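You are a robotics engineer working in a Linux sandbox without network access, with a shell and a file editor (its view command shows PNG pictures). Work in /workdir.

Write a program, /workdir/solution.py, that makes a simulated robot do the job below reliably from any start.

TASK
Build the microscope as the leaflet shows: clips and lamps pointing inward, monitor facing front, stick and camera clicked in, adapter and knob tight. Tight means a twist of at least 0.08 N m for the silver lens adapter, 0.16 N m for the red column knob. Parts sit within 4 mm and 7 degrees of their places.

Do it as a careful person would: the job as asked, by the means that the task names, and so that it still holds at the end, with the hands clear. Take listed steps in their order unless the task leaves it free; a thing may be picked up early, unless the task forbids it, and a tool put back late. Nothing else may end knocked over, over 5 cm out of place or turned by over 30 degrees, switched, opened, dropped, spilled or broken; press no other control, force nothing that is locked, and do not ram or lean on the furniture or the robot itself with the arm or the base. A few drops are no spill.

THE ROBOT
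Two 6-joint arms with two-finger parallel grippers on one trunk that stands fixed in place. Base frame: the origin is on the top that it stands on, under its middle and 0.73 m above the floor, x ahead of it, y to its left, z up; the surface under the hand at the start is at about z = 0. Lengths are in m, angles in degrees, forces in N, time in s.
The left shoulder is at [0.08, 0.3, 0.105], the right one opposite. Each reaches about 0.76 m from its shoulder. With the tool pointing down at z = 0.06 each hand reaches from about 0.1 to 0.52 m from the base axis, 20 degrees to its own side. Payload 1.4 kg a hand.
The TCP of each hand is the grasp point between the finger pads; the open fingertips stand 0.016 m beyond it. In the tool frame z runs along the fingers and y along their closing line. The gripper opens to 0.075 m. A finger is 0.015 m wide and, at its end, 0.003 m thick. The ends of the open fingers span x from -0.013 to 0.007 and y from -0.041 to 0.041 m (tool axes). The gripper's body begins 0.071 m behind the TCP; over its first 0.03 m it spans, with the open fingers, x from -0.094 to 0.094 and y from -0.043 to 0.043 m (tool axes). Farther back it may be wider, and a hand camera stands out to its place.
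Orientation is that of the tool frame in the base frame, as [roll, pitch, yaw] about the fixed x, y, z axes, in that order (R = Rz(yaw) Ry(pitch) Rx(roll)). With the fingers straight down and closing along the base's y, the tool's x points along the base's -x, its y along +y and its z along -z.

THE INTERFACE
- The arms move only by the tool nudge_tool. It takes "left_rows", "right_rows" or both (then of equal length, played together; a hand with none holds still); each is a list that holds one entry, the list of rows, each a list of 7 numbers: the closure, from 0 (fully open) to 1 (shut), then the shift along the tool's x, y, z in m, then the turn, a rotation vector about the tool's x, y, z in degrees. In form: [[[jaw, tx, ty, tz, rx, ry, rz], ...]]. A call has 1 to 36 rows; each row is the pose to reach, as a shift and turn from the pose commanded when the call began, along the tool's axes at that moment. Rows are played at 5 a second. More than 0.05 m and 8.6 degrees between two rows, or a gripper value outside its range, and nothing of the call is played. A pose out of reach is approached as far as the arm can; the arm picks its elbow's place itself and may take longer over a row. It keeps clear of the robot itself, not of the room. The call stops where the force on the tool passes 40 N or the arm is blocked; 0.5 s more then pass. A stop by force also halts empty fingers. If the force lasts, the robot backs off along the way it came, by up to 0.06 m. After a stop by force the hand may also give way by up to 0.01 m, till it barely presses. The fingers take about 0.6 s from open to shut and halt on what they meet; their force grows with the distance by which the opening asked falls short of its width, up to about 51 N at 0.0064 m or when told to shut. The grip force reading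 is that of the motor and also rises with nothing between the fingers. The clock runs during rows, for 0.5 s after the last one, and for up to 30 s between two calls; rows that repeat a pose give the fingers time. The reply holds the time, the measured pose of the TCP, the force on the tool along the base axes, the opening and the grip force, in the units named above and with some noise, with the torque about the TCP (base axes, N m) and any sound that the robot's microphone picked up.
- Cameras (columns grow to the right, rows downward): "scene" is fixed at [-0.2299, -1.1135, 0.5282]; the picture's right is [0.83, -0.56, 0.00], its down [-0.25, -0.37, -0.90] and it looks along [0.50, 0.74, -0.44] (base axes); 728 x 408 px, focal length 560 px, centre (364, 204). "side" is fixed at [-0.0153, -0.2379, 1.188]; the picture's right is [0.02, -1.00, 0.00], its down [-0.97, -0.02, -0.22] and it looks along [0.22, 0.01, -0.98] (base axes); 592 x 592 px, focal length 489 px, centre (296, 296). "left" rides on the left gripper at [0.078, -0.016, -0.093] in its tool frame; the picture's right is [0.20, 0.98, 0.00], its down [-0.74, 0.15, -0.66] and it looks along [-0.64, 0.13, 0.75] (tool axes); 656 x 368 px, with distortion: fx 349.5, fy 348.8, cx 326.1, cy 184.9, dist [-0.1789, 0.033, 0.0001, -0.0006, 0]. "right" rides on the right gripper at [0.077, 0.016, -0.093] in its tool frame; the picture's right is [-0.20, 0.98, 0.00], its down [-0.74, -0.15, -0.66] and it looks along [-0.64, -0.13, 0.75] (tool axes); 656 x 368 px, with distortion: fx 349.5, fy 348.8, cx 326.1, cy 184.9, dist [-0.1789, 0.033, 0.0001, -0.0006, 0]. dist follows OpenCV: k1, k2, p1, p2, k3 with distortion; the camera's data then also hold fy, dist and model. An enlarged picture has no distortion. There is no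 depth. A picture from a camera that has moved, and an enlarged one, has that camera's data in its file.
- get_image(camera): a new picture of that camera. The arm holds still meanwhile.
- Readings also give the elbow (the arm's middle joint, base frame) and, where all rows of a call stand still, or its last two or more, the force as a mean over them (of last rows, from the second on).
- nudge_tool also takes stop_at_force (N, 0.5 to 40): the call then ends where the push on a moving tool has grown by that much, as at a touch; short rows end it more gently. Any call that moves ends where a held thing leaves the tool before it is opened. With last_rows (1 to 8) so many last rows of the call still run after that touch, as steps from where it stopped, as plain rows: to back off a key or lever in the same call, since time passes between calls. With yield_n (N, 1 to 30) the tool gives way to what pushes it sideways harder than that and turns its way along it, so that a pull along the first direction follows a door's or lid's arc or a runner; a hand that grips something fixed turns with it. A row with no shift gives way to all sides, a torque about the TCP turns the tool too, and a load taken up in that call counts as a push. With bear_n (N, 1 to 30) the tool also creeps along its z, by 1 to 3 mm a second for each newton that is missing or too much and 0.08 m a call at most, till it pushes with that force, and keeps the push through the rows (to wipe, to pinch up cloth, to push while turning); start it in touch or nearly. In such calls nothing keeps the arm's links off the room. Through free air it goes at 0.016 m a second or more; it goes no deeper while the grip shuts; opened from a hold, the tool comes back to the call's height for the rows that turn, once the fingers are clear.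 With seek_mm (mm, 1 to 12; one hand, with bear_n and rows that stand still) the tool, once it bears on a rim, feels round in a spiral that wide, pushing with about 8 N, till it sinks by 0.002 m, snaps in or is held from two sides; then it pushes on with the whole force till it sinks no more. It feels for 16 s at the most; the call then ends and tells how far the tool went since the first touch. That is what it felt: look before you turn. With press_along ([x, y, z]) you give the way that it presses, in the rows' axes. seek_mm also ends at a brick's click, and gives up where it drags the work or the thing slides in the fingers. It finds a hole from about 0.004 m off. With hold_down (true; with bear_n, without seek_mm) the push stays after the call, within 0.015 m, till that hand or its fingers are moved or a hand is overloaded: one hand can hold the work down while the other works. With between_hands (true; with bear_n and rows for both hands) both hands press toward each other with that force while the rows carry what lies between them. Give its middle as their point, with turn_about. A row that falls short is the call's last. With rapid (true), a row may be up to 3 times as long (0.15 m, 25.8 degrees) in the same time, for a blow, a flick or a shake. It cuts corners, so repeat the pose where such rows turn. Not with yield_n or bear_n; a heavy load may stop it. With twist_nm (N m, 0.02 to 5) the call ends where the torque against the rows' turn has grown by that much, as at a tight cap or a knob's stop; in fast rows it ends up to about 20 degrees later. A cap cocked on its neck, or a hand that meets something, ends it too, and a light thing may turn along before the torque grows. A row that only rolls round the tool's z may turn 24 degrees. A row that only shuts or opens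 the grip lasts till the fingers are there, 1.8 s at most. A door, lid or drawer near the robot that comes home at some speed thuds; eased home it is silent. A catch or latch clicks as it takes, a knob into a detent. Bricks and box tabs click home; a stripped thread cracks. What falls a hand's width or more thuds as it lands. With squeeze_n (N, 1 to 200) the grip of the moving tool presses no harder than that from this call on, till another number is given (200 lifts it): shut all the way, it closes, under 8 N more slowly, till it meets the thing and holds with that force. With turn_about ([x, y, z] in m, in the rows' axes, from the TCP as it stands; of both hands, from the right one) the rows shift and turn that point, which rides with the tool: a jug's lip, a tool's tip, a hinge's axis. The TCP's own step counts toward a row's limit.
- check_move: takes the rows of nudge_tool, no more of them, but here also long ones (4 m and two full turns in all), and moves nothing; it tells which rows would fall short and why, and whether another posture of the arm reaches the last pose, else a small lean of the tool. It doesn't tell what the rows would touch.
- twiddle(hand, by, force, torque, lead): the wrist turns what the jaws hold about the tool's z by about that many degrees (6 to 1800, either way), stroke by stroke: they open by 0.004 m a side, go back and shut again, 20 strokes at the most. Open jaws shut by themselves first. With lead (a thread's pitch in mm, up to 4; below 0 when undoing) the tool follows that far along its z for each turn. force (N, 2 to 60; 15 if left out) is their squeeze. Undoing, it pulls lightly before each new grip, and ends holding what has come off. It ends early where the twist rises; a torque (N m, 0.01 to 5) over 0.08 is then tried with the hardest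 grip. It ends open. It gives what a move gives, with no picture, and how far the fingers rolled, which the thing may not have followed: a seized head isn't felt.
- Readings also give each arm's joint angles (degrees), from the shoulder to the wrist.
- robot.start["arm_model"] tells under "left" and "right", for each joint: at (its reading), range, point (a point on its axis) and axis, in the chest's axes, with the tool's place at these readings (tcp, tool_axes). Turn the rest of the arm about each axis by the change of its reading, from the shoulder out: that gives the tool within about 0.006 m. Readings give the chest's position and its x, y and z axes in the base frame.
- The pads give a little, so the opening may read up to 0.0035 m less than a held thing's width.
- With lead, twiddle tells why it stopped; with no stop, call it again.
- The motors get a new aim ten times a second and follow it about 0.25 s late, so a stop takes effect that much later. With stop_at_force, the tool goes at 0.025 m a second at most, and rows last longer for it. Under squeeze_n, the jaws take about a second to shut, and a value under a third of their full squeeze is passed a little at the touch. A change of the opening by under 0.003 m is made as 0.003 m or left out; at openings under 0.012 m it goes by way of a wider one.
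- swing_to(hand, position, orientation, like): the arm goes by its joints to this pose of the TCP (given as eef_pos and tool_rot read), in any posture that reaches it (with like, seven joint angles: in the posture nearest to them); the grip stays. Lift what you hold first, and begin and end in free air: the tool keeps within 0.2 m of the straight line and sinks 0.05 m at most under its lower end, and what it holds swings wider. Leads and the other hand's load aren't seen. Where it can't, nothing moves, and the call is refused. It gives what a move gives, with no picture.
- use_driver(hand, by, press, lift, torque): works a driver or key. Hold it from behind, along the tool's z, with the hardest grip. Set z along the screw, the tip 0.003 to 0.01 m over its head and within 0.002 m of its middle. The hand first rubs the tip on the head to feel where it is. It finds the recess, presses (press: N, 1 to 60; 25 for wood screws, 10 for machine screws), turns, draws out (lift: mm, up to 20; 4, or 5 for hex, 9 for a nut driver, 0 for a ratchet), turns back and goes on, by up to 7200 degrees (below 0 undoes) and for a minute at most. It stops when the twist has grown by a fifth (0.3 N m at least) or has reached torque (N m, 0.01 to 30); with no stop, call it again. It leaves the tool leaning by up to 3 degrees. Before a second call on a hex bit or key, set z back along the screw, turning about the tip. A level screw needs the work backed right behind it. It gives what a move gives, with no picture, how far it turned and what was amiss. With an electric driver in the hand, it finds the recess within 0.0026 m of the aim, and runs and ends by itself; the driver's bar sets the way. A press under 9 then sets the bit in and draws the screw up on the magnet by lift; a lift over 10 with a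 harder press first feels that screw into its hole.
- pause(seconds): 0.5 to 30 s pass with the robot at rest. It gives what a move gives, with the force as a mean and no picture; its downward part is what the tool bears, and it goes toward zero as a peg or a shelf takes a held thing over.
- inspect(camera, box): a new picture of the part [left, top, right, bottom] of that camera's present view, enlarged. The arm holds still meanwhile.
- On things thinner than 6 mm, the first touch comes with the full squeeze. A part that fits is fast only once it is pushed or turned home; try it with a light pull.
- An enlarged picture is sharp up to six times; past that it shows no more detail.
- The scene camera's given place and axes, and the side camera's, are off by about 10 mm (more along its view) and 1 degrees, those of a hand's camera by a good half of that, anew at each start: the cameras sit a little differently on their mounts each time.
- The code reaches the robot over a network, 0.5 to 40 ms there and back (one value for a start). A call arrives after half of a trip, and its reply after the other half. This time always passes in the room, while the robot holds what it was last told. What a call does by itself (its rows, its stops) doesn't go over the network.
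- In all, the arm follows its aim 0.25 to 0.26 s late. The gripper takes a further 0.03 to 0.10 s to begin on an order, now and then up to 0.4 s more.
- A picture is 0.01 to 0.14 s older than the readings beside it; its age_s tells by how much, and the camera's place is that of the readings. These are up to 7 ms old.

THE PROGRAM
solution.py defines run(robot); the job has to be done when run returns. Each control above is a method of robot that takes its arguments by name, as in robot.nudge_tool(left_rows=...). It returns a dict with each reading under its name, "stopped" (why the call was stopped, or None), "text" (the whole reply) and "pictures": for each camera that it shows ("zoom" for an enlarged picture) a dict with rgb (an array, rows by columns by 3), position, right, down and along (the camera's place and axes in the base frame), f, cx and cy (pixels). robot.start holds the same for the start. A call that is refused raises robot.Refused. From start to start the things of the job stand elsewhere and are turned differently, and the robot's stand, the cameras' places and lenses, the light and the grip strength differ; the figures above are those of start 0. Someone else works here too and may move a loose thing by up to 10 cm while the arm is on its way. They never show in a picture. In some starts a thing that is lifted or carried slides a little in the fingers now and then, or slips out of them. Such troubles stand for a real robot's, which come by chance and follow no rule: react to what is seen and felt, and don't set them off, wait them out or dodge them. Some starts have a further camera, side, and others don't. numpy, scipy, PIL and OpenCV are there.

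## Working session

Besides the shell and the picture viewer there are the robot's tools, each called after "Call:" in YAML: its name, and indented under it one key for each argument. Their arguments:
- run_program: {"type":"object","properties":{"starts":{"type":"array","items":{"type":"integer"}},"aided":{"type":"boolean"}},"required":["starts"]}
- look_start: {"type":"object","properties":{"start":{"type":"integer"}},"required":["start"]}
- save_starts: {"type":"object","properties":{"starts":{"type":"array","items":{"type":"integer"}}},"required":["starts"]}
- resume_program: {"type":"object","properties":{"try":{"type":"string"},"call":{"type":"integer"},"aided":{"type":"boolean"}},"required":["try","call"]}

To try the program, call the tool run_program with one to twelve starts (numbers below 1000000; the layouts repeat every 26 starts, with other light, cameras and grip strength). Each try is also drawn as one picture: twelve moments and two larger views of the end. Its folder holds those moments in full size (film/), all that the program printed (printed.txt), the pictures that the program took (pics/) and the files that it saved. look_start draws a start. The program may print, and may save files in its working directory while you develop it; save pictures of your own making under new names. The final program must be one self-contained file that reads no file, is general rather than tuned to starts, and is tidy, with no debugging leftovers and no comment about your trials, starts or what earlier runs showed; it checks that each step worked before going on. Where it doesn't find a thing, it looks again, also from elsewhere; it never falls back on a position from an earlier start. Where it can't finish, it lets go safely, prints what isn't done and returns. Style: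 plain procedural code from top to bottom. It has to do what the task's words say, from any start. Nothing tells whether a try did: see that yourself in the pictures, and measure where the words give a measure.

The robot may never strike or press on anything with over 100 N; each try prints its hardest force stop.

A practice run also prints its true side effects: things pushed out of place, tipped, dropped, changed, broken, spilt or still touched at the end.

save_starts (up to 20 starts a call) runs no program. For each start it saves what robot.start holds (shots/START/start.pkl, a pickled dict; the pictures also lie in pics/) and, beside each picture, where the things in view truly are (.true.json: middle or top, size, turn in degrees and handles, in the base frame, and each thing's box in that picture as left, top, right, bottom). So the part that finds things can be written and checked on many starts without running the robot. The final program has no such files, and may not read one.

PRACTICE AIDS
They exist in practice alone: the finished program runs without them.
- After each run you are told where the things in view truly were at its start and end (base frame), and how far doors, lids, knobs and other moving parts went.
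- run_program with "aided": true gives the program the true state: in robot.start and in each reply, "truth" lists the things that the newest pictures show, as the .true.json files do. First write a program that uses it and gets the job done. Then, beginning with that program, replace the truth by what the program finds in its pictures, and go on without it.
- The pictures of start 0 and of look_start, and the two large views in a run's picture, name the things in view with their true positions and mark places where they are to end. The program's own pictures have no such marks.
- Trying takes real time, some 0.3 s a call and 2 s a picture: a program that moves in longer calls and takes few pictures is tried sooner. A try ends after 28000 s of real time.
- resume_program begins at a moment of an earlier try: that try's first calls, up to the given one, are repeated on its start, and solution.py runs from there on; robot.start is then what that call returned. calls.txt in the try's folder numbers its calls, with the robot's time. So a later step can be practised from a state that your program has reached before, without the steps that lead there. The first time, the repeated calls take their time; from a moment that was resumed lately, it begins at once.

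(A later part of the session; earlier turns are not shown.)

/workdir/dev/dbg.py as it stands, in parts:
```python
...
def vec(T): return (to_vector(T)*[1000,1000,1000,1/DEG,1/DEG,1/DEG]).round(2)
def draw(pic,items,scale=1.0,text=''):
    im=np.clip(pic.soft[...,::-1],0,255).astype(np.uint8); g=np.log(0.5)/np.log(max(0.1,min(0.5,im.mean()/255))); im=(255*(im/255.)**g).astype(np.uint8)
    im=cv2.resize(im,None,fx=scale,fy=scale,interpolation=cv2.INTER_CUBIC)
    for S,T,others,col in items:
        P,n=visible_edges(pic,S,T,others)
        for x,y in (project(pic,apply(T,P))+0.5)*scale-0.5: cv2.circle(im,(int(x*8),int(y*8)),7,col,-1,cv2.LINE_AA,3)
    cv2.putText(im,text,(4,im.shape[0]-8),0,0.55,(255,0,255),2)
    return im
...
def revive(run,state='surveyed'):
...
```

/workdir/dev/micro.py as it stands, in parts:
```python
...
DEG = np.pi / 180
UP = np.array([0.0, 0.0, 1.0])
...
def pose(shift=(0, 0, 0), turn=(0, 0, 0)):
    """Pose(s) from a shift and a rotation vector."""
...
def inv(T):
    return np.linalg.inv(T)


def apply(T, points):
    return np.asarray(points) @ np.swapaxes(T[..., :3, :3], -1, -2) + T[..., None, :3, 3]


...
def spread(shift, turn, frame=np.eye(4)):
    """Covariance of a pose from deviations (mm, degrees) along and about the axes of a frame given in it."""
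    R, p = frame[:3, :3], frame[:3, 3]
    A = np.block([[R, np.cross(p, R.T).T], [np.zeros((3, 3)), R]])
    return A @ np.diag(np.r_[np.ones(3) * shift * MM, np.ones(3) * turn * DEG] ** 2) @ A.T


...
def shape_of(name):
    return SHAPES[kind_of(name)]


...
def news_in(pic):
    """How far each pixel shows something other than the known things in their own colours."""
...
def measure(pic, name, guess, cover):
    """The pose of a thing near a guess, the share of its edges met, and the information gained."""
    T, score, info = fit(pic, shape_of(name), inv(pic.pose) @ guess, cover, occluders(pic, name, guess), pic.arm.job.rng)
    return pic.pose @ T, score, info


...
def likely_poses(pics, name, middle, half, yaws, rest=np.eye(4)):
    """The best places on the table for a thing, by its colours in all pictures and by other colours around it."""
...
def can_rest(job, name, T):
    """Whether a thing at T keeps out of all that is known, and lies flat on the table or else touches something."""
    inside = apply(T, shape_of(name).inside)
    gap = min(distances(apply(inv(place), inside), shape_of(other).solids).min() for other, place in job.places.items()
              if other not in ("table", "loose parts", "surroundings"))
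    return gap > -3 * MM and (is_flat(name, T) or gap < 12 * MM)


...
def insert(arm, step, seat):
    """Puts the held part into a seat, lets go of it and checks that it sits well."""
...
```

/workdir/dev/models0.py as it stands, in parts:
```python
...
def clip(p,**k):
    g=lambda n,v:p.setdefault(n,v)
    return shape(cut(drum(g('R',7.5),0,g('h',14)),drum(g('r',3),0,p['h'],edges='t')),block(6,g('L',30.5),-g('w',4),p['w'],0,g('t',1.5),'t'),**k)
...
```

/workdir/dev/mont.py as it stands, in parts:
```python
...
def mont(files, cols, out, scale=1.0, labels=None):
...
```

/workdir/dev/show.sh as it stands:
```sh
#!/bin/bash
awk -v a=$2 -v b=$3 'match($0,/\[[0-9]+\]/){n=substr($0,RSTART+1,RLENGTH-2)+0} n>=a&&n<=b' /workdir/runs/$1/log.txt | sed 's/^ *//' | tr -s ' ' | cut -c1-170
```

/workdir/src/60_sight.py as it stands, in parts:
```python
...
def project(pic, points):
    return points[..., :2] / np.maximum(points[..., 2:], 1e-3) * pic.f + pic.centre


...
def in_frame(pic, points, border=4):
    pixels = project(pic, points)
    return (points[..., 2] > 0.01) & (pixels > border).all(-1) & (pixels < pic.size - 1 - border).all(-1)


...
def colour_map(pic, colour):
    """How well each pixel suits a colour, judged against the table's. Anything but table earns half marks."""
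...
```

Call:
run_program:
  starts: [104,122,114,130,135,148,151,139,145]
  aided: true

```text
start 104: the program ran to its end; ended at 1662 s after 982 calls; force stops 0; side effects: none; picture: runs/041_start104/film.png
truly, at the start (base frame, m): blue stage plate middle [0.241, -0.112, 0.005], turned -90.0 degrees; stage clip middle [0.267, -0.005, 0.007], turned -101.0 degrees; spot lamp middle [0.328, -0.021, 0.051], turned -1.0 degrees; stage clip middle [0.163, -0.121, 0.007], turned -60.0 degrees; spot lamp middle [0.327, -0.081, 0.051], turned -1.0 degrees; long column sleeve middle [0.4, -0.169, 0.039], turned -115.0 degrees; short column sleeve middle [0.404, -0.058, 0.023], turned -120.0 degrees; focus arm middle [0.263, -0.52, 0.014], turned -96.0 degrees; zoom lens middle [0.191, -0.606, 0.046], turned -68.0 degrees; grey monitor bracket middle [0.483, -0.525, 0.011], turned -105.0 degrees; small monitor middle [0.437, -0.751, 0.045], turned -110.0 degrees; red memory stick middle [0.315, -0.139, 0.031], turned -91.0 degrees; silver lens adapter middle [0.248, -0.691, 0.012], turned -97.0 degrees; blue camera middle [0.295, -0.603, 0.021], turned -63.0 degrees; red column knob middle [0.381, -0.621, 0.009], turned -113.0 degrees; white dock middle [0.36, 0.295, 0.026], turned -90.0 degrees
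truly, at the end (base frame, m): blue stage plate middle [0.242, -0.32, 0.025], turned 90.0 degrees; stage clip middle [0.241, -0.353, 0.037], turned 93.0 degrees; spot lamp middle [0.242, -0.389, 0.053], turned 90.0 degrees; stage clip middle [0.241, -0.287, 0.037], turned -92.0 degrees; spot lamp middle [0.242, -0.251, 0.053], turned -90.0 degrees; long column sleeve middle [0.335, -0.32, 0.059], turned -90.0 degrees; short column sleeve middle [0.335, -0.32, 0.149], turned -180.0 degrees; focus arm middle [0.286, -0.32, 0.111], turned -90.0 degrees; zoom lens middle [0.241, -0.32, 0.112], turned -168.0 degrees; grey monitor bracket middle [0.334, -0.384, 0.182], turned -91.0 degrees; small monitor middle [0.332, -0.413, 0.217], turned -91.0 degrees; red memory stick middle [0.319, -0.258, 0.033], turned 89.0 degrees; silver lens adapter middle [0.24, -0.321, 0.164], turned -110.0 degrees; blue camera middle [0.24, -0.321, 0.189], turned -4.0 degrees; red column knob middle [0.335, -0.32, 0.197], turned -74.0 degrees; white dock middle [0.36, 0.445, 0.026], turned -90.0 degrees
base [ 265.1  -319.62    0.      0.      0.      0.14]
[609] >> Fitting the bracket: the bracket is not where it was.
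   [619] BASE [ 1.7 -0.3  0.3  0.1 -0.2 -0. ] 0.73
[629] found again bracket [ 466. -531.   -1.    0.    0. -107.] err=[-1.6  0.2 -1.1] tilt=[ 0. -0.] yaw=0.1
[981] >> The microscope is built.
real s 2066 in calls 1733 cpu 181 MB 497

start 122: the program ran to its end; ended at 1904 s after 1094 calls; force stops 0; side effects: none; picture: runs/041_start122/film.png
truly, at the start (base frame, m): blue stage plate middle [0.257, 0.123, 0.005], turned -80.0 degrees; stage clip middle [0.177, 0.234, 0.007], turned -125.0 degrees; spot lamp middle [0.377, 0.249, 0.051], turned 1.0 degrees; stage clip middle [0.242, 0.256, 0.007], turned -76.0 degrees; spot lamp middle [0.379, 0.189, 0.051], turned 1.0 degrees; long column sleeve middle [0.451, 0.12, 0.039], turned -106.0 degrees; short column sleeve middle [0.435, 0.193, 0.023], turned -105.0 degrees; focus arm middle [0.194, -0.218, 0.014], turned -97.0 degrees; zoom lens middle [0.165, -0.323, 0.046], turned -90.0 degrees; grey monitor bracket middle [0.506, -0.208, 0.011], turned -96.0 degrees; small monitor middle [0.524, -0.378, 0.045], turned -82.0 degrees; red memory stick middle [0.369, 0.131, 0.031], turned -89.0 degrees; silver lens adapter middle [0.254, -0.315, 0.012], turned -88.0 degrees; blue camera middle [0.349, -0.325, 0.021], turned -79.0 degrees; red column knob middle [0.305, -0.453, 0.009], turned -93.0 degrees; black divider middle [0.397, 0.402, 0.036], turned 0.0 degrees
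truly, at the end (base frame, m): blue stage plate middle [0.29, -0.07, 0.025], turned -90.0 degrees; stage clip middle [0.29, -0.104, 0.037], turned 89.0 degrees; spot lamp middle [0.29, -0.139, 0.053], turned 90.0 degrees; stage clip middle [0.29, -0.036, 0.037], turned -89.0 degrees; spot lamp middle [0.29, -0.001, 0.053], turned -90.0 degrees; long column sleeve middle [0.384, -0.07, 0.059], turned -90.0 degrees; short column sleeve middle [0.383, -0.07, 0.149], turned -90.0 degrees; focus arm middle [0.334, -0.07, 0.111], turned -90.0 degrees; zoom lens middle [0.29, -0.07, 0.112], turned -134.0 degrees; grey monitor bracket middle [0.382, -0.135, 0.182], turned -91.0 degrees; small monitor middle [0.381, -0.164, 0.217], turned -91.0 degrees; red memory stick middle [0.367, -0.008, 0.033], turned -90.0 degrees; silver lens adapter middle [0.289, -0.07, 0.164], turned 34.0 degrees; blue camera middle [0.288, -0.07, 0.189], turned -85.0 degrees; red column knob middle [0.383, -0.07, 0.198], turned 17.0 degrees; red scrap tray middle [0.2, -0.73, 0.012], turned -90.0 degrees
base [315.46 -70.25   0.     0.     0.    -0.14]
[153] >> Fitting the clip: the first clip is not where it was.
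   [165] BASE [-0.2  1.   0.3 -0.   0.2  0.1] 0.65
[173] found again first clip [ 135.  223.   -0.   -0.   -0. -129.] err=[-0.5  0.3 -0.5] tilt=[-0.  0.] yaw=-0.7
[257] turned first clip
[278] turned first clip
[1092] >> The microscope is built.
real s 2285 in calls 1966 cpu 177 MB 526

start 114: the program ran to its end; ended at 1122 s after 652 calls; force stops 1, the hardest at 40 N; side effects: ms short is still touched; picture: runs/041_start114/film.png
truly, at the start (base frame, m): blue stage plate middle [0.125, 0.009, 0.005], turned -87.0 degrees; stage clip middle [0.121, 0.233, 0.007], turned -91.0 degrees; spot lamp middle [0.388, 0.253, 0.051], turned 1.0 degrees; stage clip middle [0.251, 0.167, 0.007], turned -58.0 degrees; spot lamp middle [0.389, 0.193, 0.051], turned 1.0 degrees; long column sleeve middle [0.478, 0.016, 0.039], turned -98.0 degrees; short column sleeve middle [0.443, 0.203, 0.023], turned -100.0 degrees; focus arm middle [0.333, -0.236, 0.014], turned -81.0 degrees; zoom lens middle [0.234, -0.32, 0.046], turned -104.0 degrees; grey monitor bracket middle [0.532, -0.266, 0.011], turned -125.0 degrees; small monitor middle [0.547, -0.421, 0.045], turned -75.0 degrees; red memory stick middle [0.379, 0.135, 0.031], turned -89.0 degrees; silver lens adapter middle [0.228, -0.439, 0.012], turned -77.0 degrees; blue camera middle [0.359, -0.314, 0.021], turned -89.0 degrees; red column knob middle [0.411, -0.34, 0.009], turned -90.0 degrees; black divider middle [0.397, 0.402, 0.036], turned 0.0 degrees
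truly, at the end (base frame, m): blue stage plate middle [0.29, -0.07, 0.025], turned -90.0 degrees; stage clip middle [0.29, -0.104, 0.037], turned 90.0 degrees; spot lamp middle [0.29, -0.139, 0.053], turned 90.0 degrees; stage clip middle [0.29, -0.036, 0.037], turned -88.0 degrees; spot lamp middle [0.29, -0.001, 0.053], turned -90.0 degrees; long column sleeve middle [0.383, -0.069, 0.059], turned -89.0 degrees; short column sleeve middle [0.442, 0.205, 0.05], turned -95.0 degrees; focus arm middle [0.333, -0.07, 0.111], turned -90.0 degrees; zoom lens middle [0.289, -0.07, 0.112], turned -57.0 degrees; grey monitor bracket middle [0.532, -0.266, 0.011], turned -125.0 degrees; small monitor middle [0.547, -0.421, 0.045], turned -75.0 degrees; red memory stick middle [0.366, -0.007, 0.033], turned -90.0 degrees; silver lens adapter middle [0.288, -0.069, 0.164], turned 95.0 degrees; blue camera middle [0.287, -0.069, 0.189], turned -76.0 degrees; red column knob middle [0.411, -0.34, 0.009], turned -90.0 degrees; wooden lamp holder middle [0.372, 0.2, 0.009], turned -89.0 degrees
base [315.32 -69.67   0.     0.     0.    -0.08]
[402] >> Fitting the focus arm: the arm was stopped on its way.
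   [412] BASE [ 0.2 -0.3 -0.   0.   0.  -0.1] 0.73
[418] found again focus arm [ 383. -229.   -0.   -0.    0.    9.] err=[ 0.6 -0.8 -0.2] tilt=[0.1 0. ] yaw=-0.1
ine 185, in full
    else: m.run(Spy(robot))
          ~~~~~^^^^^^^^^^^^
  File "/workdir/dev/micro.py", line 2239, in run
    build(job)
    ~~~~~^^^^^
  File "/workdir/dev/micro.py", line 2206, in build
    persist(job, step)
    ~~~~~~~^^^^^^^^^^^
  File "/workdir/dev/dbg.py", line 121, in g
    def g(*a,**k): f(*a,**k); return f0(*a,**k)
                                     ~~^^^^^^^^
  File "/workdir/dev/micro.py", line 2180, in persist
    return install(job, step)
  File "/workdir/dev/micro.py", line 2144, in install
    insert(arm, step, step.seats[costs[:, 0].argmin()])
    ~~~~~~^^^^^^^^^^^^^^^^^^^^^^^^^^^^^^^^^^^^^^^^^^^^^
  File "/workdir/dev/dbg.py", line 121, in g
    def g(*a,**k): f(*a,**k); return f0(*a,**k)
                                     ~~^^^^^^^^
  File "/workdir/dev/micro.py", line 2026, in insert
    travel(arm, hovering(arm, raised(job.places[step.parent] @ seat, step.depth + 5 * MM)))
                ~~~~~~~~^^^^^^^^^^^^^^^^^^^^^^^^^^^^^^^^^^^^^^^^^^^^^^^^^^^^^^^^^^^^^^^^^^
  File "/workdir/dev/dbg.py", line 117, in g
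    def g(*a,**k): r=f0(*a,**k); f(r,*a,**k); return r
                                 ~^^^^^^^^^^
  File "/workdir/dev/dbg.py", line 145, in <lambda>
    after('hovering',lambda r,arm,place:print(N(arm),'hover',round((tool_pose(arm,r)@arm.load.pose-place)[2,3]*1000)))
                                                             ~~~~~^^^^^^^^^^^^^^^^^^^^^^^^^^^^^^^^^^^^^^^^^^^^^^^^^^
ValueError: cannot convert float NaN to integer

real s 1354 in calls 1068 cpu 135 MB 448

start 130: the program ran to its end; ended at 1991 s after 1163 calls; force stops 0; side effects: none; picture: runs/041_start130/film.png
truly, at the start (base frame, m): blue stage plate middle [0.241, -0.112, 0.005], turned -90.0 degrees; stage clip middle [0.267, -0.005, 0.007], turned -101.0 degrees; spot lamp middle [0.328, -0.021, 0.051], turned -1.0 degrees; stage clip middle [0.163, -0.121, 0.007], turned -60.0 degrees; spot lamp middle [0.327, -0.081, 0.051], turned -1.0 degrees; long column sleeve middle [0.4, -0.169, 0.039], turned -115.0 degrees; short column sleeve middle [0.404, -0.058, 0.023], turned -120.0 degrees; focus arm middle [0.263, -0.52, 0.014], turned -96.0 degrees; zoom lens middle [0.191, -0.606, 0.046], turned -68.0 degrees; grey monitor bracket middle [0.483, -0.525, 0.011], turned -105.0 degrees; small monitor middle [0.437, -0.751, 0.045], turned -110.0 degrees; red memory stick middle [0.315, -0.139, 0.031], turned -91.0 degrees; silver lens adapter middle [0.248, -0.691, 0.012], turned -97.0 degrees; blue camera middle [0.295, -0.603, 0.021], turned -63.0 degrees; red column knob middle [0.381, -0.621, 0.009], turned -113.0 degrees; white dock middle [0.36, 0.295, 0.026], turned -90.0 degrees
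truly, at the end (base frame, m): blue stage plate middle [0.243, -0.318, 0.025], turned 91.0 degrees; stage clip middle [0.245, -0.352, 0.037], turned 88.0 degrees; spot lamp middle [0.245, -0.387, 0.053], turned 91.0 degrees; stage clip middle [0.243, -0.285, 0.037], turned -90.0 degrees; spot lamp middle [0.243, -0.249, 0.053], turned -88.0 degrees; long column sleeve middle [0.337, -0.316, 0.059], turned -89.0 degrees; short column sleeve middle [0.337, -0.317, 0.149], turned -179.0 degrees; focus arm middle [0.287, -0.317, 0.111], turned -89.0 degrees; zoom lens middle [0.243, -0.318, 0.112], turned -36.0 degrees; grey monitor bracket middle [0.336, -0.381, 0.183], turned -90.0 degrees; small monitor middle [0.336, -0.41, 0.217], turned -90.0 degrees; red memory stick middle [0.32, -0.255, 0.033], turned 90.0 degrees; silver lens adapter middle [0.242, -0.319, 0.164], turned -120.0 degrees; blue camera middle [0.241, -0.319, 0.189], turned -78.0 degrees; red column knob middle [0.337, -0.317, 0.198], turned -73.0 degrees; white dock middle [0.36, 0.445, 0.026], turned -90.0 degrees
base [ 264.28 -321.39    0.      0.      0.      0.08]
[1095] >> Straightening the first clip: the first clip is not where it was.
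[1116] turned first clip
[1130] found again camera [ 243. -321.  169.   -1.   -1.  106.] err=[ 0.9 -2.3 -0.4] tilt=[-1.1 -0.4] yaw=0.0
[1162] >> The microscope is built.
real s 2529 in calls 2182 cpu 202 MB 490

start 135: the program ran to its end; ended at 1760 s after 1008 calls; force stops 0; side effects: none; picture: runs/041_start135/film.png
truly, at the start (base frame, m): blue stage plate middle [0.239, -0.052, 0.005], turned -115.0 degrees; stage clip middle [0.315, -0.026, 0.007], turned -84.0 degrees; spot lamp middle [0.385, -0.008, 0.051], turned -1.0 degrees; stage clip middle [0.218, 0.074, 0.007], turned -63.0 degrees; spot lamp middle [0.384, -0.068, 0.051], turned -1.0 degrees; long column sleeve middle [0.431, -0.137, 0.039], turned -96.0 degrees; short column sleeve middle [0.438, 0.037, 0.023], turned -105.0 degrees; focus arm middle [0.243, -0.434, 0.014], turned -98.0 degrees; zoom lens middle [0.191, -0.536, 0.046], turned -70.0 degrees; grey monitor bracket middle [0.548, -0.409, 0.011], turned -92.0 degrees; small monitor middle [0.532, -0.579, 0.045], turned -56.0 degrees; red memory stick middle [0.373, -0.126, 0.031], turned -91.0 degrees; silver lens adapter middle [0.268, -0.636, 0.012], turned -79.0 degrees; blue camera middle [0.274, -0.517, 0.021], turned -85.0 degrees; red column knob middle [0.35, -0.529, 0.009], turned -106.0 degrees; white dock middle [0.41, 0.345, 0.026], turned -90.0 degrees
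truly, at the end (base frame, m): blue stage plate middle [0.291, -0.27, 0.025], turned -90.0 degrees; stage clip middle [0.291, -0.236, 0.037], turned -92.0 degrees; spot lamp middle [0.291, -0.339, 0.053], turned 90.0 degrees; stage clip middle [0.291, -0.304, 0.037], turned 92.0 degrees; spot lamp middle [0.292, -0.201, 0.053], turned -89.0 degrees; long column sleeve middle [0.384, -0.27, 0.059], turned -90.0 degrees; short column sleeve middle [0.384, -0.27, 0.149], turned 180.0 degrees; focus arm middle [0.335, -0.27, 0.111], turned -90.0 degrees; zoom lens middle [0.291, -0.271, 0.112], turned -55.0 degrees; grey monitor bracket middle [0.383, -0.335, 0.182], turned -91.0 degrees; small monitor middle [0.382, -0.363, 0.217], turned -91.0 degrees; red memory stick middle [0.368, -0.208, 0.033], turned -90.0 degrees; silver lens adapter middle [0.29, -0.271, 0.164], turned -142.0 degrees; blue camera middle [0.289, -0.271, 0.189], turned -99.0 degrees; red column knob middle [0.384, -0.27, 0.197], turned -166.0 degrees; white dock middle [0.41, 0.495, 0.026], turned -90.0 degrees
base [ 315.11 -269.62    0.      0.      0.      0.23]
[226] turned first clip
[1006] >> The microscope is built.
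real s 2241 in calls 1865 cpu 221 MB 467

start 148: the program ran to its end; ended at 2011 s after 1123 calls; force stops 0; side effects: none; picture: runs/041_start148/film.png
truly, at the start (base frame, m): blue stage plate middle [0.257, 0.123, 0.005], turned -80.0 degrees; stage clip middle [0.177, 0.234, 0.007], turned -125.0 degrees; spot lamp middle [0.377, 0.249, 0.051], turned 1.0 degrees; stage clip middle [0.242, 0.256, 0.007], turned -76.0 degrees; spot lamp middle [0.379, 0.189, 0.051], turned 1.0 degrees; long column sleeve middle [0.451, 0.12, 0.039], turned -106.0 degrees; short column sleeve middle [0.435, 0.193, 0.023], turned -105.0 degrees; focus arm middle [0.194, -0.218, 0.014], turned -97.0 degrees; zoom lens middle [0.165, -0.323, 0.046], turned -90.0 degrees; grey monitor bracket middle [0.506, -0.208, 0.011], turned -96.0 degrees; small monitor middle [0.524, -0.378, 0.045], turned -82.0 degrees; red memory stick middle [0.369, 0.131, 0.031], turned -89.0 degrees; silver lens adapter middle [0.254, -0.315, 0.012], turned -88.0 degrees; blue camera middle [0.349, -0.325, 0.021], turned -79.0 degrees; red column knob middle [0.305, -0.453, 0.009], turned -93.0 degrees; black divider middle [0.397, 0.402, 0.036], turned 0.0 degrees
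truly, at the end (base frame, m): blue stage plate middle [0.293, -0.07, 0.025], turned -90.0 degrees; stage clip middle [0.293, -0.037, 0.037], turned -86.0 degrees; spot lamp middle [0.293, -0.139, 0.053], turned 90.0 degrees; stage clip middle [0.292, -0.104, 0.037], turned 94.0 degrees; spot lamp middle [0.292, -0.001, 0.053], turned -90.0 degrees; long column sleeve middle [0.386, -0.07, 0.059], turned -90.0 degrees; short column sleeve middle [0.385, -0.07, 0.149], turned -90.0 degrees; focus arm middle [0.336, -0.07, 0.111], turned -90.0 degrees; zoom lens middle [0.292, -0.07, 0.112], turned 93.0 degrees; grey monitor bracket middle [0.384, -0.135, 0.182], turned -91.0 degrees; small monitor middle [0.383, -0.163, 0.217], turned -92.0 degrees; red memory stick middle [0.369, -0.008, 0.033], turned -90.0 degrees; silver lens adapter middle [0.291, -0.071, 0.164], turned -144.0 degrees; blue camera middle [0.29, -0.071, 0.189], turned 25.0 degrees; red column knob middle [0.385, -0.07, 0.198], turned -107.0 degrees; black divider middle [0.269, 0.402, 0.036], turned 0.0 degrees
base [315.7  -71.02   0.     0.     0.    -0.42]
[235] turned first clip
[1096] turned second clip
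[1117] turned second clip
[1122] >> The microscope is built.
real s 2342 in calls 2001 cpu 202 MB 506

start 151: the program ran to its end; ended at 434 s after 195 calls; force stops 0; side effects: none; picture: runs/041_start151/film.png
truly, at the start (base frame, m): blue stage plate middle [0.164, 0.024, 0.005], turned -89.0 degrees; stage clip middle [0.269, 0.124, 0.007], turned -108.0 degrees; spot lamp middle [0.39, 0.235, 0.051], turned -15.0 degrees; stage clip middle [0.276, 0.236, 0.007], turned -69.0 degrees; spot lamp middle [0.375, 0.177, 0.051], turned -15.0 degrees; long column sleeve middle [0.451, 0.062, 0.039], turned -125.0 degrees; short column sleeve middle [0.45, 0.16, 0.023], turned -96.0 degrees; focus arm middle [0.253, -0.237, 0.014], turned -81.0 degrees; zoom lens middle [0.165, -0.325, 0.046], turned -126.0 degrees; grey monitor bracket middle [0.508, -0.238, 0.011], turned -65.0 degrees; small monitor middle [0.409, -0.451, 0.045], turned -87.0 degrees; red memory stick middle [0.35, 0.124, 0.031], turned -105.0 degrees; silver lens adapter middle [0.244, -0.37, 0.012], turned -128.0 degrees; blue camera middle [0.378, -0.315, 0.021], turned -115.0 degrees; red column knob middle [0.309, -0.447, 0.009], turned -112.0 degrees; black divider middle [0.397, 0.402, 0.036], turned 0.0 degrees
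truly, at the end (base frame, m): blue stage plate middle [0.164, 0.024, 0.005], turned -89.0 degrees; stage clip middle [0.269, 0.124, 0.007], turned -108.0 degrees; spot lamp middle [0.39, 0.235, 0.051], turned -15.0 degrees; stage clip middle [0.276, 0.236, 0.007], turned -69.0 degrees; spot lamp middle [0.375, 0.177, 0.051], turned -15.0 degrees; long column sleeve middle [0.451, 0.062, 0.039], turned -125.0 degrees; short column sleeve middle [0.45, 0.16, 0.023], turned -96.0 degrees; focus arm middle [0.253, -0.237, 0.014], turned -81.0 degrees; zoom lens middle [0.165, -0.325, 0.046], turned -126.0 degrees; grey monitor bracket middle [0.508, -0.238, 0.011], turned -65.0 degrees; small monitor middle [0.409, -0.451, 0.045], turned -87.0 degrees; red memory stick middle [0.35, 0.124, 0.031], turned -105.0 degrees; silver lens adapter middle [0.244, -0.37, 0.012], turned -128.0 degrees; blue camera middle [0.378, -0.315, 0.021], turned -115.0 degrees; red column knob middle [0.309, -0.447, 0.009], turned -112.0 degrees; red scrap tray middle [0.2, -0.73, 0.012], turned -90.0 degrees
base [314.27 -70.27   0.     0.     0.    -0.27]
[193] >> Stopped: not found: plate. Not fitted: plate, clip, clip, stick, lamp, lamp, long sleeve, focus arm, lens, adapter, camera, short sleeve, bracket, knob, monitor.
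real s 470 in calls 242 cpu 79 MB 490

start 139: the program ran to its end; ended at 1567 s after 950 calls; force stops 0; side effects: none; picture: runs/041_start139/film.png
truly, at the start (base frame, m): blue stage plate middle [0.139, -0.108, 0.005], turned -128.0 degrees; stage clip middle [0.317, 0.02, 0.007], turned -57.0 degrees; spot lamp middle [0.324, -0.054, 0.051], turned -8.0 degrees; stage clip middle [0.184, 0.002, 0.007], turned -75.0 degrees; spot lamp middle [0.315, -0.114, 0.051], turned -8.0 degrees; long column sleeve middle [0.433, -0.131, 0.039], turned -70.0 degrees; short column sleeve middle [0.422, -0.054, 0.023], turned -102.0 degrees; focus arm middle [0.214, -0.497, 0.014], turned -108.0 degrees; zoom lens middle [0.19, -0.585, 0.046], turned -98.0 degrees; grey monitor bracket middle [0.427, -0.446, 0.011], turned -74.0 degrees; small monitor middle [0.471, -0.625, 0.045], turned -61.0 degrees; red memory stick middle [0.296, -0.17, 0.031], turned -98.0 degrees; silver lens adapter middle [0.116, -0.665, 0.012], turned -124.0 degrees; blue camera middle [0.254, -0.582, 0.021], turned -94.0 degrees; red column knob middle [0.291, -0.658, 0.009], turned -114.0 degrees; white dock middle [0.36, 0.295, 0.026], turned -90.0 degrees
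truly, at the end (base frame, m): blue stage plate middle [0.24, -0.32, 0.025], turned 90.0 degrees; stage clip middle [0.24, -0.287, 0.037], turned -89.0 degrees; spot lamp middle [0.239, -0.389, 0.053], turned 90.0 degrees; stage clip middle [0.24, -0.354, 0.037], turned 89.0 degrees; spot lamp middle [0.24, -0.251, 0.053], turned -90.0 degrees; long column sleeve middle [0.333, -0.32, 0.059], turned -90.0 degrees; short column sleeve middle [0.333, -0.321, 0.149], turned 180.0 degrees; focus arm middle [0.283, -0.32, 0.111], turned -90.0 degrees; zoom lens middle [0.239, -0.32, 0.112], turned -69.0 degrees; grey monitor bracket middle [0.332, -0.385, 0.182], turned -90.0 degrees; small monitor middle [0.331, -0.414, 0.217], turned -90.0 degrees; red memory stick middle [0.317, -0.259, 0.033], turned -91.0 degrees; silver lens adapter middle [0.238, -0.321, 0.164], turned 43.0 degrees; blue camera middle [0.237, -0.321, 0.189], turned -66.0 degrees; red column knob middle [0.333, -0.321, 0.198], turned -9.0 degrees; white dock middle [0.36, 0.445, 0.026], turned -90.0 degrees
base [ 265.64 -320.78    0.      0.      0.     -0.17]
[217] turned second clip
[949] >> The microscope is built.
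real s 2082 in calls 1780 cpu 162 MB 502

start 145: the program ran to its end; ended at 1564 s after 943 calls; force stops 0; side effects: none; picture: runs/041_start145/film.png
truly, at the start (base frame, m): blue stage plate middle [0.192, -0.135, 0.005], turned -53.0 degrees; stage clip middle [0.268, -0.028, 0.007], turned -100.0 degrees; spot lamp middle [0.328, -0.021, 0.051], turned 3.0 degrees; stage clip middle [0.214, 0.028, 0.007], turned -59.0 degrees; spot lamp middle [0.331, -0.081, 0.051], turned 3.0 degrees; long column sleeve middle [0.399, -0.144, 0.039], turned -97.0 degrees; short column sleeve middle [0.391, -0.028, 0.023], turned -76.0 degrees; focus arm middle [0.226, -0.49, 0.014], turned -100.0 degrees; zoom lens middle [0.229, -0.574, 0.046], turned -82.0 degrees; grey monitor bracket middle [0.393, -0.548, 0.011], turned -87.0 degrees; small monitor middle [0.482, -0.644, 0.045], turned -57.0 degrees; red memory stick middle [0.324, -0.139, 0.031], turned -87.0 degrees; silver lens adapter middle [0.122, -0.582, 0.012], turned -100.0 degrees; blue camera middle [0.3, -0.601, 0.021], turned -68.0 degrees; red column knob middle [0.184, -0.663, 0.009], turned -115.0 degrees; white dock middle [0.36, 0.295, 0.026], turned -90.0 degrees
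truly, at the end (base frame, m): blue stage plate middle [0.24, -0.32, 0.025], turned 89.0 degrees; stage clip middle [0.239, -0.286, 0.037], turned -92.0 degrees; spot lamp middle [0.24, -0.389, 0.053], turned 89.0 degrees; stage clip middle [0.24, -0.354, 0.037], turned 88.0 degrees; spot lamp middle [0.24, -0.251, 0.053], turned -91.0 degrees; long column sleeve middle [0.333, -0.32, 0.059], turned -90.0 degrees; short column sleeve middle [0.333, -0.32, 0.149], turned -90.0 degrees; focus arm middle [0.283, -0.32, 0.111], turned -90.0 degrees; zoom lens middle [0.24, -0.319, 0.112], turned 157.0 degrees; grey monitor bracket middle [0.331, -0.385, 0.182], turned -91.0 degrees; small monitor middle [0.33, -0.414, 0.216], turned -91.0 degrees; red memory stick middle [0.317, -0.258, 0.033], turned 88.0 degrees; silver lens adapter middle [0.239, -0.32, 0.164], turned -40.0 degrees; blue camera middle [0.238, -0.32, 0.189], turned -77.0 degrees; red column knob middle [0.333, -0.32, 0.198], turned -9.0 degrees; white dock middle [0.36, 0.445, 0.026], turned -90.0 degrees
base [ 264.88 -319.47    0.      0.      0.     -0.13]
[942] >> The microscope is built.
real s 1960 in calls 1668 cpu 141 MB 474
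```

```bash
cd /workdir; tail -22 runs/041_start114/log.txt | head -0; grep -n "PLAN\|=====" runs/041_start114/log.txt | tail -6; sh dev/show.sh 041_start114 630 660 | grep -v "stops so far" | grep -v " d=\[" | cut -c1-200 | head -20; echo; echo == 130; grep "PLAN\|=====\|heard\|>>" runs/041_start130/log.txt | tail -14 | cut -c1-200; echo == 151; grep -v " d=\[" runs/041_start151/log.txt | cut -c1-160 | head -30
```

```text
561:===== adapter 833.5 952
563:   [474] PLAN adapter 0.02 r+12
790:===== camera 1062.6 1299
792:   [607] PLAN camera 0.02 r+18
855:===== short sleeve 1100.5 1341
857:   [640] PLAN short sleeve 0.05 l+42
[631] wiped [-0.9 0.1 1. -0.6 0.4 -0.7] [-1.8, -3.3, -3.2] q [ 44. 7. -8. -14. -8. -29.]
[632] engage True [-1.2 0.3 -7.3 -0.8 0.7 -1. ]
[633] press 10 r tool [286.45 -72.03 190.78] q [ 44. 8. -9. -14. -8. -29.] F [-0.4, -0.2, 8.3] M [0.11, -0.14, -0.01] open 40.8 t 1093.9
[634] press 14 r tool [286.57 -72.23 189.76] q [ 44. 8. -9. -14. -8. -29.] F [-0.2, 0.3, 14.5] M [0.06, -0.09, -0.01] open 40.8 t 1095.2
[635] press 18 r tool [286.37 -71.72 188.84] q [ 44. 8. -9. -14. -8. -29.] F [0.9, 0.6, 17.3] M [0.2, -0.26, 0.0] open 40.8 t 1096.5
[635] click_in True
[640] on parent camera [-0.4 0.1 0.4 0.5 -0.3 0. ]
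[640] GAP camera 0.18 err=[ 1.7 -0.6 -0.3] tilt=[-1.8 0. ] yaw=0.0
===== short sleeve 1100.5 1341
[640] saved before11
[640] PLAN short sleeve 0.05 l+42
[650] load True [ 0.8 0.4 -0.9 -0.1 -2.5 0.1]
[650] close_on l tool [439.25 206.34 28.47] q [-15. 11. 36. -87. -7. -8.] F [-3.6, -0.2, -1.0] M [0.0, 0.02, -0.09] open 29.2 t 1119.8
[652] load True [ 1. 0.2 -1.1 -0. -2.5 0.1]
[652] saved held11
[652] seat [ 68.6 0. 126.6 -0. -0. -90. ]
ine 185, in full
else: m.run(Spy(robot))
~~~~~^^^^^^^^^^^^
File "/workdir/dev/micro.py", line 2239, in run

== 130
===== bracket 1065.6 1318
   [637] PLAN bracket 0.94 r+0>l+90
   [676] PLAN bracket 0.30 l+90
===== knob 1215.9 1508
   [739] PLAN knob 0.03 r+24
===== monitor 1573.8 1997
   [951] PLAN monitor 0.93 r+66_
   [982] PLAN monitor 0.47 r+36
   [1077]  heard: pop
[1095] >> Straightening the first clip: the first clip is not where it was.
===== camera 1912.3 2464
   [1130] PLAN camera 0.03 r+24
   [1157]  heard: snap
[1162] >> The microscope is built.
== 151
base [314.27 -70.27   0.     0.     0.    -0.27]
   [91] tongue (2.1, 'err=[ 1.1  1.4 -0.3] tilt=[ 0. -0.] yaw=2.0')
   [81] tongue (1.2, 'err=[ 1.1  2.6 -0.2] tilt=[-0.  0.] yaw=0.4')
[193] >> Stopped: not found: plate. Not fitted: plate, clip, clip, stick, lamp, lamp, long sleeve, focus arm, lens, adapter, camera, short sleeve, bracket, knob
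  File "/workdir/dev/micro.py", line 2238, in run
    survey(job)
    ~~~~~~^^^^^
  File "/workdir/dev/dbg.py", line 117, in g
    def g(*a,**k): r=f0(*a,**k); f(r,*a,**k); return r
                     ~~^^^^^^^^
  File "/workdir/dev/dbg.py", line 121, in g
    def g(*a,**k): f(*a,**k); return f0(*a,**k)
                                     ~~^^^^^^^^
  File "/workdir/dev/micro.py", line 1312, in survey
    raise Trouble("not found: " + ", ".join(name for name in LOOSE if name not in job.places))

   [193] - l tool [169.1  618.98 321.43] q [ 69. -22.   7. -48.  -1.   0.] F [0.8, 1.1, 0.6] M [-0.04, -0.01, -0.02] open 0.0 t 428.2
   [193] - r tool [ 463.35 -403.73  185.02] q [-20.  23. -25. -11.  -0.  75.] F [-4.7, 1.1, -3.4] M [0.03, -0.04, -0.04] open 0.0 t 428.2
[193] saved trouble193
plate [164.  24.   5.] yaw -89.0 tilt 0
real s 470 in calls 242 cpu 79 MB 490
```

```bash
cd /workdir; ls runs/041_start151/*.pkl; cat src/30_kit.py | cut -c1-150 | sed -n 1,175p
```

```text
runs/041_start151/log.pkl
runs/041_start151/pics.pkl
runs/041_start151/trouble193.pkl
# ---------------------------------------------------------------------------------------------------
# The kit. The base's frame lies under its middle, with x toward the column and y to the left.
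# ---------------------------------------------------------------------------------------------------

DECK = 20.0                                                       # top of the base
COLUMN_X, COLUMN_TOP, STUD_TOP = 68.6, 188.0, 201.0
STAGE_X, PIN_Y, PIN_TOP, SOCKET_Y = -25.0, 45.0, 40.0, 80.0
SLOT_X, SLOT_Y = 52.0, 62.0
ACROSS = pose(turn=(-90 * DEG, 0, 0))                             # lays a drum along y
LAMP_HEAD = pose((22 * MM, 0, 68 * MM), (0, 2.24, 0))


def collar(half, height, colour):
    return cut(block(-half, half, -half, half, 0, height, colour), block(-11.4, 11.4, -11.4, 11.4, 0, height, edges="t"))


SHAPES = {
    "base": shape(
        cut(block(-94.8, 94.8, -100, 100, 4, DECK, "pale"),
            *[block(-6.2, 6.2, -6.2, 6.2, 8, DECK, edges="t", frame=at(STAGE_X, y)) for y in (SOCKET_Y, -SOCKET_Y)],
            block(-6.4, 6.4, -2.5, 2.5, 10, DECK, edges="t", frame=at(SLOT_X, SLOT_Y))),
        block(-10.9, 10.9, -10.9, 10.9, DECK, COLUMN_TOP, edges="ts", frame=at(COLUMN_X)),
        drum(3.8, COLUMN_TOP, STUD_TOP, edges="ts", frame=at(COLUMN_X)),
        *[drum(2.4, DECK, PIN_TOP, edges="ts", frame=at(STAGE_X, y)) for y in (PIN_Y, -PIN_Y)]),
    "plate": shape(cut(block(-55, 55, -27.9, 27.9, 0, 10, "blue"),
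                       *[drum(2.9, 0, 10, edges="t", frame=at(x)) for x in (PIN_Y, -PIN_Y)])),
    "clip": shape(cut(drum(7.5, 0, 14, "dark"), drum(2.85, 0, 14, edges="t")), block(6, 30, -4, 4, 0, 1.2, "any", "t"),
                  step=1 * MM),
    "holder": shape(block(-21, 21, -85.4, 85.4, 0, 18, "wood")),
    "stick": shape(rounded(9, 4.5, 36, 2, "red"), block(-5.7, 5.7, -2.2, 2.2, -10, 0, edges="bs"), step=1 * MM),
    "lamp": shape(rounded(11, 11, 24, 1.9, "dark"), block(-5.8, 5.8, -5.8, 5.8, -12, 0, edges="bs"),
                  drum(3.1, 24, 64, edges="s"), block(-3, 18, -3, 3, 66, 78, edges=""),
                  drum(8.5, -1.5, 7, "dark", "ts", LAMP_HEAD), drum(4, -7, -1.5, edges="", frame=LAMP_HEAD, top=8.5)),
    "long sleeve": shape(collar(15, 78, "dark")),
    "short sleeve": shape(collar(15, 46, "dark")),
    "focus arm": shape(
        collar(18.8, 28, "pale"), block(-73, -18.8, -12.9, 12.9, 0.5, 27.5, "pale", ""),
        cut(drum(25, 0, 28, "pale", frame=at(-93)), drum(18.3, 0, 28, edges="t", frame=at(-93))),
        *[drum(11.8, 12.9 * side, 24 * side, "dark", "ts", at(-42.7, 0, 14) @ ACROSS) for side in (1, -1)],
        lines=[[(-71, y, z), (-18.8, y, z)] for y in (12.9, -12.9) for z in (0.5, 27.5)]),
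    "lens": shape(drum(18, 0, 56.5, "dark", "bs"), drum(18, 9.5, 12.5, edges="tb"), drum(23, 56.5, 62.5),
                  drum(20, 62.5, 84, "dark", "bs"), drum(20, 84, 85.6, edges="t", top=19),
                  drum(12.1, 86, 91.7, "grey", top=12)),
    "adapter": shape(drum(17.8, 0, 15.25, "grey"), drum(11.5, 15.25, 22.5, "pale", "s"),
                     drum(11.5, 22.5, 24, edges="t", top=10)),
    "camera": shape(drum(21, 0, 36, "dark"), drum(21, 36, 39, edges="s"), drum(21, 39, 41, edges="t", top=19)),
    "bracket": shape(
        collar(18, 16, "grey"), block(18, 39.3, -10.4, 10.4, 0, 12.25, "grey", ""),
        cut(block(39.3, 147, -11.9, 11.9, 0, 21.7, "grey"), block(42.4, 144, -7.45, 7.45, 5, 21.7, edges="t")),
        lines=[[(18, y, z), (39.3, y, z)] for y in (10.4, -10.4) for z in (0, 12.25)]),
    "knob": shape(drum(13, 0, 4.4, edges="b"), drum(15.7, 4.4, 14.3, "red"), drum(15.7, 14.3, 18, "red", "t", top=13.9),
                  step=1 * MM),
    "stand": shape(block(-21.8, 21.8, -56, 56, 0, 18, "wood")),
    "monitor": shape(rounded(7, 50, 80, 2, "any"), lines=[[(-7.2, -46, z), (-7.2, 46, z)] for z in (21.2, 77.2)]
                     + [[(-7.2, y, 21.2), (-7.2, y, 77.2)] for y in (46, -46)]),
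    # The leaflet, the wall and the neighbouring kits, in the base's frame.
    "surroundings": shape(block(0, 150, -60, 420, 0, 310, edges="", frame=pose((0.175, 0, 0), (0, 33 * DEG, 0))),
                          block(400, 600, -900, 900, 0, 900, edges=""), block(-120, 400, 420, 1100, 0, 110, edges=""),
                          block(175, 400, 420, 1100, 0, 260, edges=""), block(-250, 400, -1100, -600, 0, 100, edges=""),
                          block(175, 400, -1100, -600, 0, 260, edges="")),
    # Room to keep out of while the loose parts, or even the base, have not been found.
    "loose parts": shape(block(-250, 400, -650, 550, 0, 100, edges="")),
    "anything": shape(block(120, 900, -900, 900, 0, 220, edges=""), block(540, 900, -900, 900, 0, 300, edges=""),
                      block(640, 900, -900, 900, 0, 900, edges="")),
    "table": shape(block(-900, 900, -1200, 1200, -100, 0, edges="")),
    # The robot's own mast, and an arm's foot below its shoulder.
    "mast": shape(drum(55, 0, 70, edges=""), block(-200, 30, -35, 35, 0, 900, edges="")),
    "foot": shape(drum(52, -105, 35, edges=""), block(-38, 38, -102, 102, -105, -97, edges="")),
}


# What stands in the wooden holders, and where.
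CONTENTS = {"holder": {"stick": at(0, -60, 18), "first lamp": at(0, 0, 18), "second lamp": at(0, 60, 18)},
            "stand": {"monitor": at(z=5)}}
# The parts that stand on a peg, and the steps by which they can be turned in the holder.
PEGS = {"stick": 180, "lamp": 90}
# The things that lie loose on the table, the plainest first.
LOOSE = ["holder", "stand", "plate", "knob", "focus arm", "bracket", "camera", "lens", "long sleeve", "short sleeve",
         "adapter", "first clip", "second clip"]


def part(turn, *pinches, reversible=False, edgewise=()):
    """The turn after which a part looks the same (0 if round), its pinches (cost, width, points, closing directions),
    whether it may go either way up, and the pinches that close along its height."""
    return Record(turn=turn, pinches=pinches, reversible=reversible, edgewise=edgewise)


PARTS = {
    "holder": part(180),
    "stand": part(180),
    "plate": part(180, (0, 55.8, [(0, 0, 5)], [90]), reversible=True,
                  edgewise=[(0.1, 10, [(0, 20, 5), (30, 20, 5), (-30, 20, 5), (48, 15, 5), (-48, 15, 5)], [90, 270])]),
    "clip": part(360, (0, 15, [(0, 0, 13)], [90, 270]), (0.05, 15, [(0, 0, 13)], [30, 60, 120, 150, 210, 240, 300, 330])),
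    "stick": part(180, (0, 8.8, [(0, 0, 20)], [90]), (0.1, 17.8, [(0, 0, 20)], [0])),
    "lamp": part(360, (0, 21.6, [(0, 0, 14)], [90, 270]), (0.05, 21.6, [(0, 0, 14)], [0, 180]),
                 (0.8, 6.2, [(0, 0, 45)], [90, 270])),
    "long sleeve": part(90, (0, 30, [(0, 0, 56)], [90]), (0.05, 30, [(0, 0, 68), (7, 0, 68), (0, 0, 73)], [90]),
                        reversible=True),
    "short sleeve": part(90, (0, 30, [(0, 0, 24)], [90]), (0.05, 30, [(0, 0, 37), (7, 0, 37), (-7, 0, 37)], [90]),
                         reversible=True),
    "focus arm": part(360, (0, 37.6, [(-4, 0, 15)], [90, 270]), (0.1, 37.6, [(-10, 0, 19)], [90, 270]),
                      (0.3, 48, [(-42.7, 0, 14)], [90, 270])),
    "lens": part(0, (0, 40, [(0, 0, 78)], [0])),
    "adapter": part(0, (0, 35.6, [(0, 0, 13)], [0])),
    "camera": part(0, (0, 42, [(0, 0, 18), (0, 0, 30)], [0])),
    "bracket": part(360, (0, 36, [(4, 0, 8)], [90, 270]), (0.05, 36, [(-8, 0, 8)], [90, 270]),
                    (0.25, 23.8, [(50, 0, 12)], [90, 270]), (0.4, 23.8, [(75, 0, 12), (100, 0, 12)], [90, 270])),
    "knob": part(0, (0, 31.4, [(0, 0, 12.5)], [0])),
    "monitor": part(360, (0, 14, [(0, 0, 66)], [0, 180]),
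                    (0.1, 14, [(0, y, z) for y in (42, -42) for z in (30, 50, 72)], [0, 180]),
                    (0.3, 14, [(0, 47, 55), (0, 47, 70)], [0])),
}


def kind_of(name):
    return re.sub("^(first|second|left|right) ", "", name)


def shape_of(name):
    return SHAPES[kind_of(name)]


def symmetries(name):
    return YAWS[::PARTS[kind_of(name)].turn // 15 or 1]


def step(kind, parent, seat, depth, free=3.5, push=6, sag=0, leans=(0,), clicks=False, thread=None):
    """A part, the thing that takes it, its seat on that thing, how far it comes down into the seat, the least that it
    drops in freely (mm), the push that it needs, how it tips when let go and how it may lean going in (degrees).
    A thread is given by its turn in degrees and the twist to reach, with a margin."""
    seats = np.vstack([seat @ symmetries(kind) @ pose(turn=(0, lean * DEG, 0)) for lean in leans])
    return Record(kind=kind, parent=parent, seat=seat, seats=seats, depth=depth * MM, free=free * MM, push=push,
                  clicks=clicks, thread=thread, stroke=45 if thread else 0, sag=pose(turn=(0, sag * DEG, 0)))


LEAFLET = [
    step("plate", "base", at(STAGE_X, 0, DECK, 90), 20),
    step("clip", "base", at(STAGE_X, PIN_Y, 30, -90), 10),
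    step("clip", "base", at(STAGE_X, -PIN_Y, 30, 90), 10),
    step("stick", "base", at(SLOT_X, SLOT_Y, DECK), 10, free=1.8, push=15, clicks=True),
    step("lamp", "base", at(STAGE_X, SOCKET_Y, DECK, -90), 12),
    step("lamp", "base", at(STAGE_X, -SOCKET_Y, DECK, 90), 12),
    step("long sleeve", "base", at(COLUMN_X, 0, DECK), 168),
    step("focus arm", "base", at(COLUMN_X, 0, 98.4), 90, sag=-1.8),
    step("lens", "focus arm", at(-93, 0, -29), 56.5),
    step("adapter", "lens", at(0, 0, 86), 6, push=17, thread=(1050, 0.12)),
    step("camera", "adapter", at(0, 0, 15.25), 7.5, free=2.8, push=22, clicks=True),
    step("short sleeve", "base", at(COLUMN_X, 0, 126.6), 61.5),
    step("bracket", "base", at(COLUMN_X, 0, 172.8, -90), 15.2, sag=2.5),
    step("knob", "base", at(COLUMN_X, 0, 189), 12, push=4, thread=(2100, 0.27)),
    step("monitor", "bracket", at(93.2, 0, 5, 90), 17, leans=(0, 3, -3, 5, -5)),
]
# The steps after which the clips are checked, with the degrees by which they may be off.
CLIP_CHECKS = {LEAFLET[2]: 3, LEAFLET[-1]: 5.5}
```

```bash
cd /workdir; cat > /tmp/pl.py <<'E'
import sys; sys.path.insert(0,'/workdir/dev')
from dbg import *
job,P,get=revive('041_start151','trouble193')
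places=dict(job.places)
print([k for k in places]); 
for k in ('base','holder','stand'): print(k,vec(places[k]))
T=pose((0.164,0.024,0),(-89*DEG)*UP)
ns=[n for n in P if n>76]
pics=[]
for n in ns:
    p=get(n); pics.append(p)
job.places=places
ims=[]
for p in pics:
    pts=apply(inv(p.pose)@T,shape_of('plate').corners); sh=np.mean(in_frame(p,pts))
    if sh>0.6:
        T2,sc,_=measure(p,'plate',T,spread((4,4,1),(0.5,0.5,5)))
        cm=colour_map(p,'blue'); px=project(p,apply(inv(p.pose)@T,np.array([[0,0,0.01],[0.02,0.01,0.01]]))).astype(int).clip(0,p.size-1)
        print(p.n,p.hand,round(sh,2),round(sc,2),vec(inv(T)@T2).round(1),cm[px[:,1],px[:,0]],p.soft[px[0,1],px[0,0]],p.table)
        ims.append(draw(p,[(shape_of('plate'),inv(p.pose)@T2,[],(0,255,255))],0.6,str(p.n)))
mont(ims[:6],3,'/tmp/a.jpg')
for p in pics: p.news=news_in(p)
b=places['base']
g=likely_poses(pics,'plate',b[:2,3]+(0.04,-0.06),(0.28,0.5),np.arange(-90,90,7.5))
for T3,m_ in g[:8]: print(vec(T3).round(0),round(m_,2),can_rest(job,'plate',T3))
E
python3 /tmp/pl.py 2>&1 | cut -c1-200; sed -n '/^def colour_map/,/^def /p' src/60_sight.py; grep -n "COLOURS\|\"blue\"" src/60_sight.py src/20_shapes.py | head
```

```text
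['table', 'mast', 'left foot', 'right foot', 'base', 'surroundings', 'loose parts', 'stand', 'monitor', 'knob', 'focus arm', 'bracket', 'camera', 'lens', 'long sleeve', 'short sleeve', 'adapter', 'fir
base [314.27 -70.27   0.     0.     0.    -0.27]
holder [364.23 181.32  -0.13   0.1   -0.03 -14.64]
stand [172.9   23.81  -0.27   0.01   0.01   0.54]
91 left 1.0 0.42 [-0.6  4.  -0.1  0.   0.  -1. ] [0.99 0.99] [ 49.121 101.398 148.277] [116.625 146.762 134.671]
93 left 0.75 0.64 [-0.  -0.7 -0.   0.   0.  -0.6] [0.996 0.995] [ 43.165  97.942 145.831] [116.625 146.762 134.671]
136 right 1.0 0.73 [ 0.1  1.9 -0.1  0.   0.  -0.8] [0.994 0.995] [ 56.246 120.489 175.479] [131.326 160.922 147.011]
167 left 1.0 0.64 [-0.4 -0.9 -0.1  0.   0.  -0.9] [0.992 0.992] [ 48.825 103.376 153.385] [116.625 146.762 134.671]
169 left 1.0 0.67 [-0.1  0.1  0.   0.1  0.  -0.8] [0.997 0.996] [ 43.046  99.9   151.08 ] [116.625 146.762 134.671]
[162.  26.   0.   0.   0. -90.] 0.41 False
[162.  26.   0.   0.   0.  82.] 0.36 False
[141.  26.   0.   0.   0. -60.] 0.28 False
[141.   5.   0.   0.   0. -60.] 0.26 False
[159.  62.   0.   0.   0. -82.] 0.24 False
[ 402. -454.    0.    0.    0.  -82.] 0.23 True
[162.   5.   0.   0.   0. -90.] 0.22 False
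[174.  62.   0.   0.   0.  60.] 0.22 False
def colour_map(pic, colour):
    """How well each pixel suits a colour, judged against the table's. Anything but table earns half marks."""
    ratio = np.log((pic.soft + 4) / (pic.table + 4)).astype(np.float32)
    light, red, blue = ratio.mean(2), ratio[..., 0] - ratio[..., 1], ratio[..., 2] - ratio[..., 1]
    table = np.hypot(red, blue) < 0.07
    light -= np.median(light[table]) if table.mean() > 0.05 else 0
    thing = np.maximum((red + blue - 0.14 + 0.13 * np.maximum(-0.55 - light, 0)) / 0.035, (np.abs(red - blue) - 0.3) / 0.06)
    grey = [thing, (0.5 - red) / 0.1, (0.45 - np.abs(blue - red)) / 0.1]
    tests = {"any": [thing], "grey": grey, "dark": [thing, (-0.3 - light) / 0.15], "pale": grey + [(light + 0.45) / 0.15],
             "blue": [(blue - red - 0.45) / 0.12], "red": [(red - 0.75) / 0.12, (blue + 0.15) / 0.1],
             "wood": [(red - 0.35) / 0.07, (-0.1 - blue) / 0.07]}[colour]
    return 0.5 + 0.25 * (np.tanh(thing / 2) + np.tanh(np.min(tests, 0) / 2))


def sample(pic, image, points, *layer):
src/60_sight.py:131:             "blue": [(blue - red - 0.45) / 0.12], "red": [(red - 0.75) / 0.12, (blue + 0.15) / 0.1],
```

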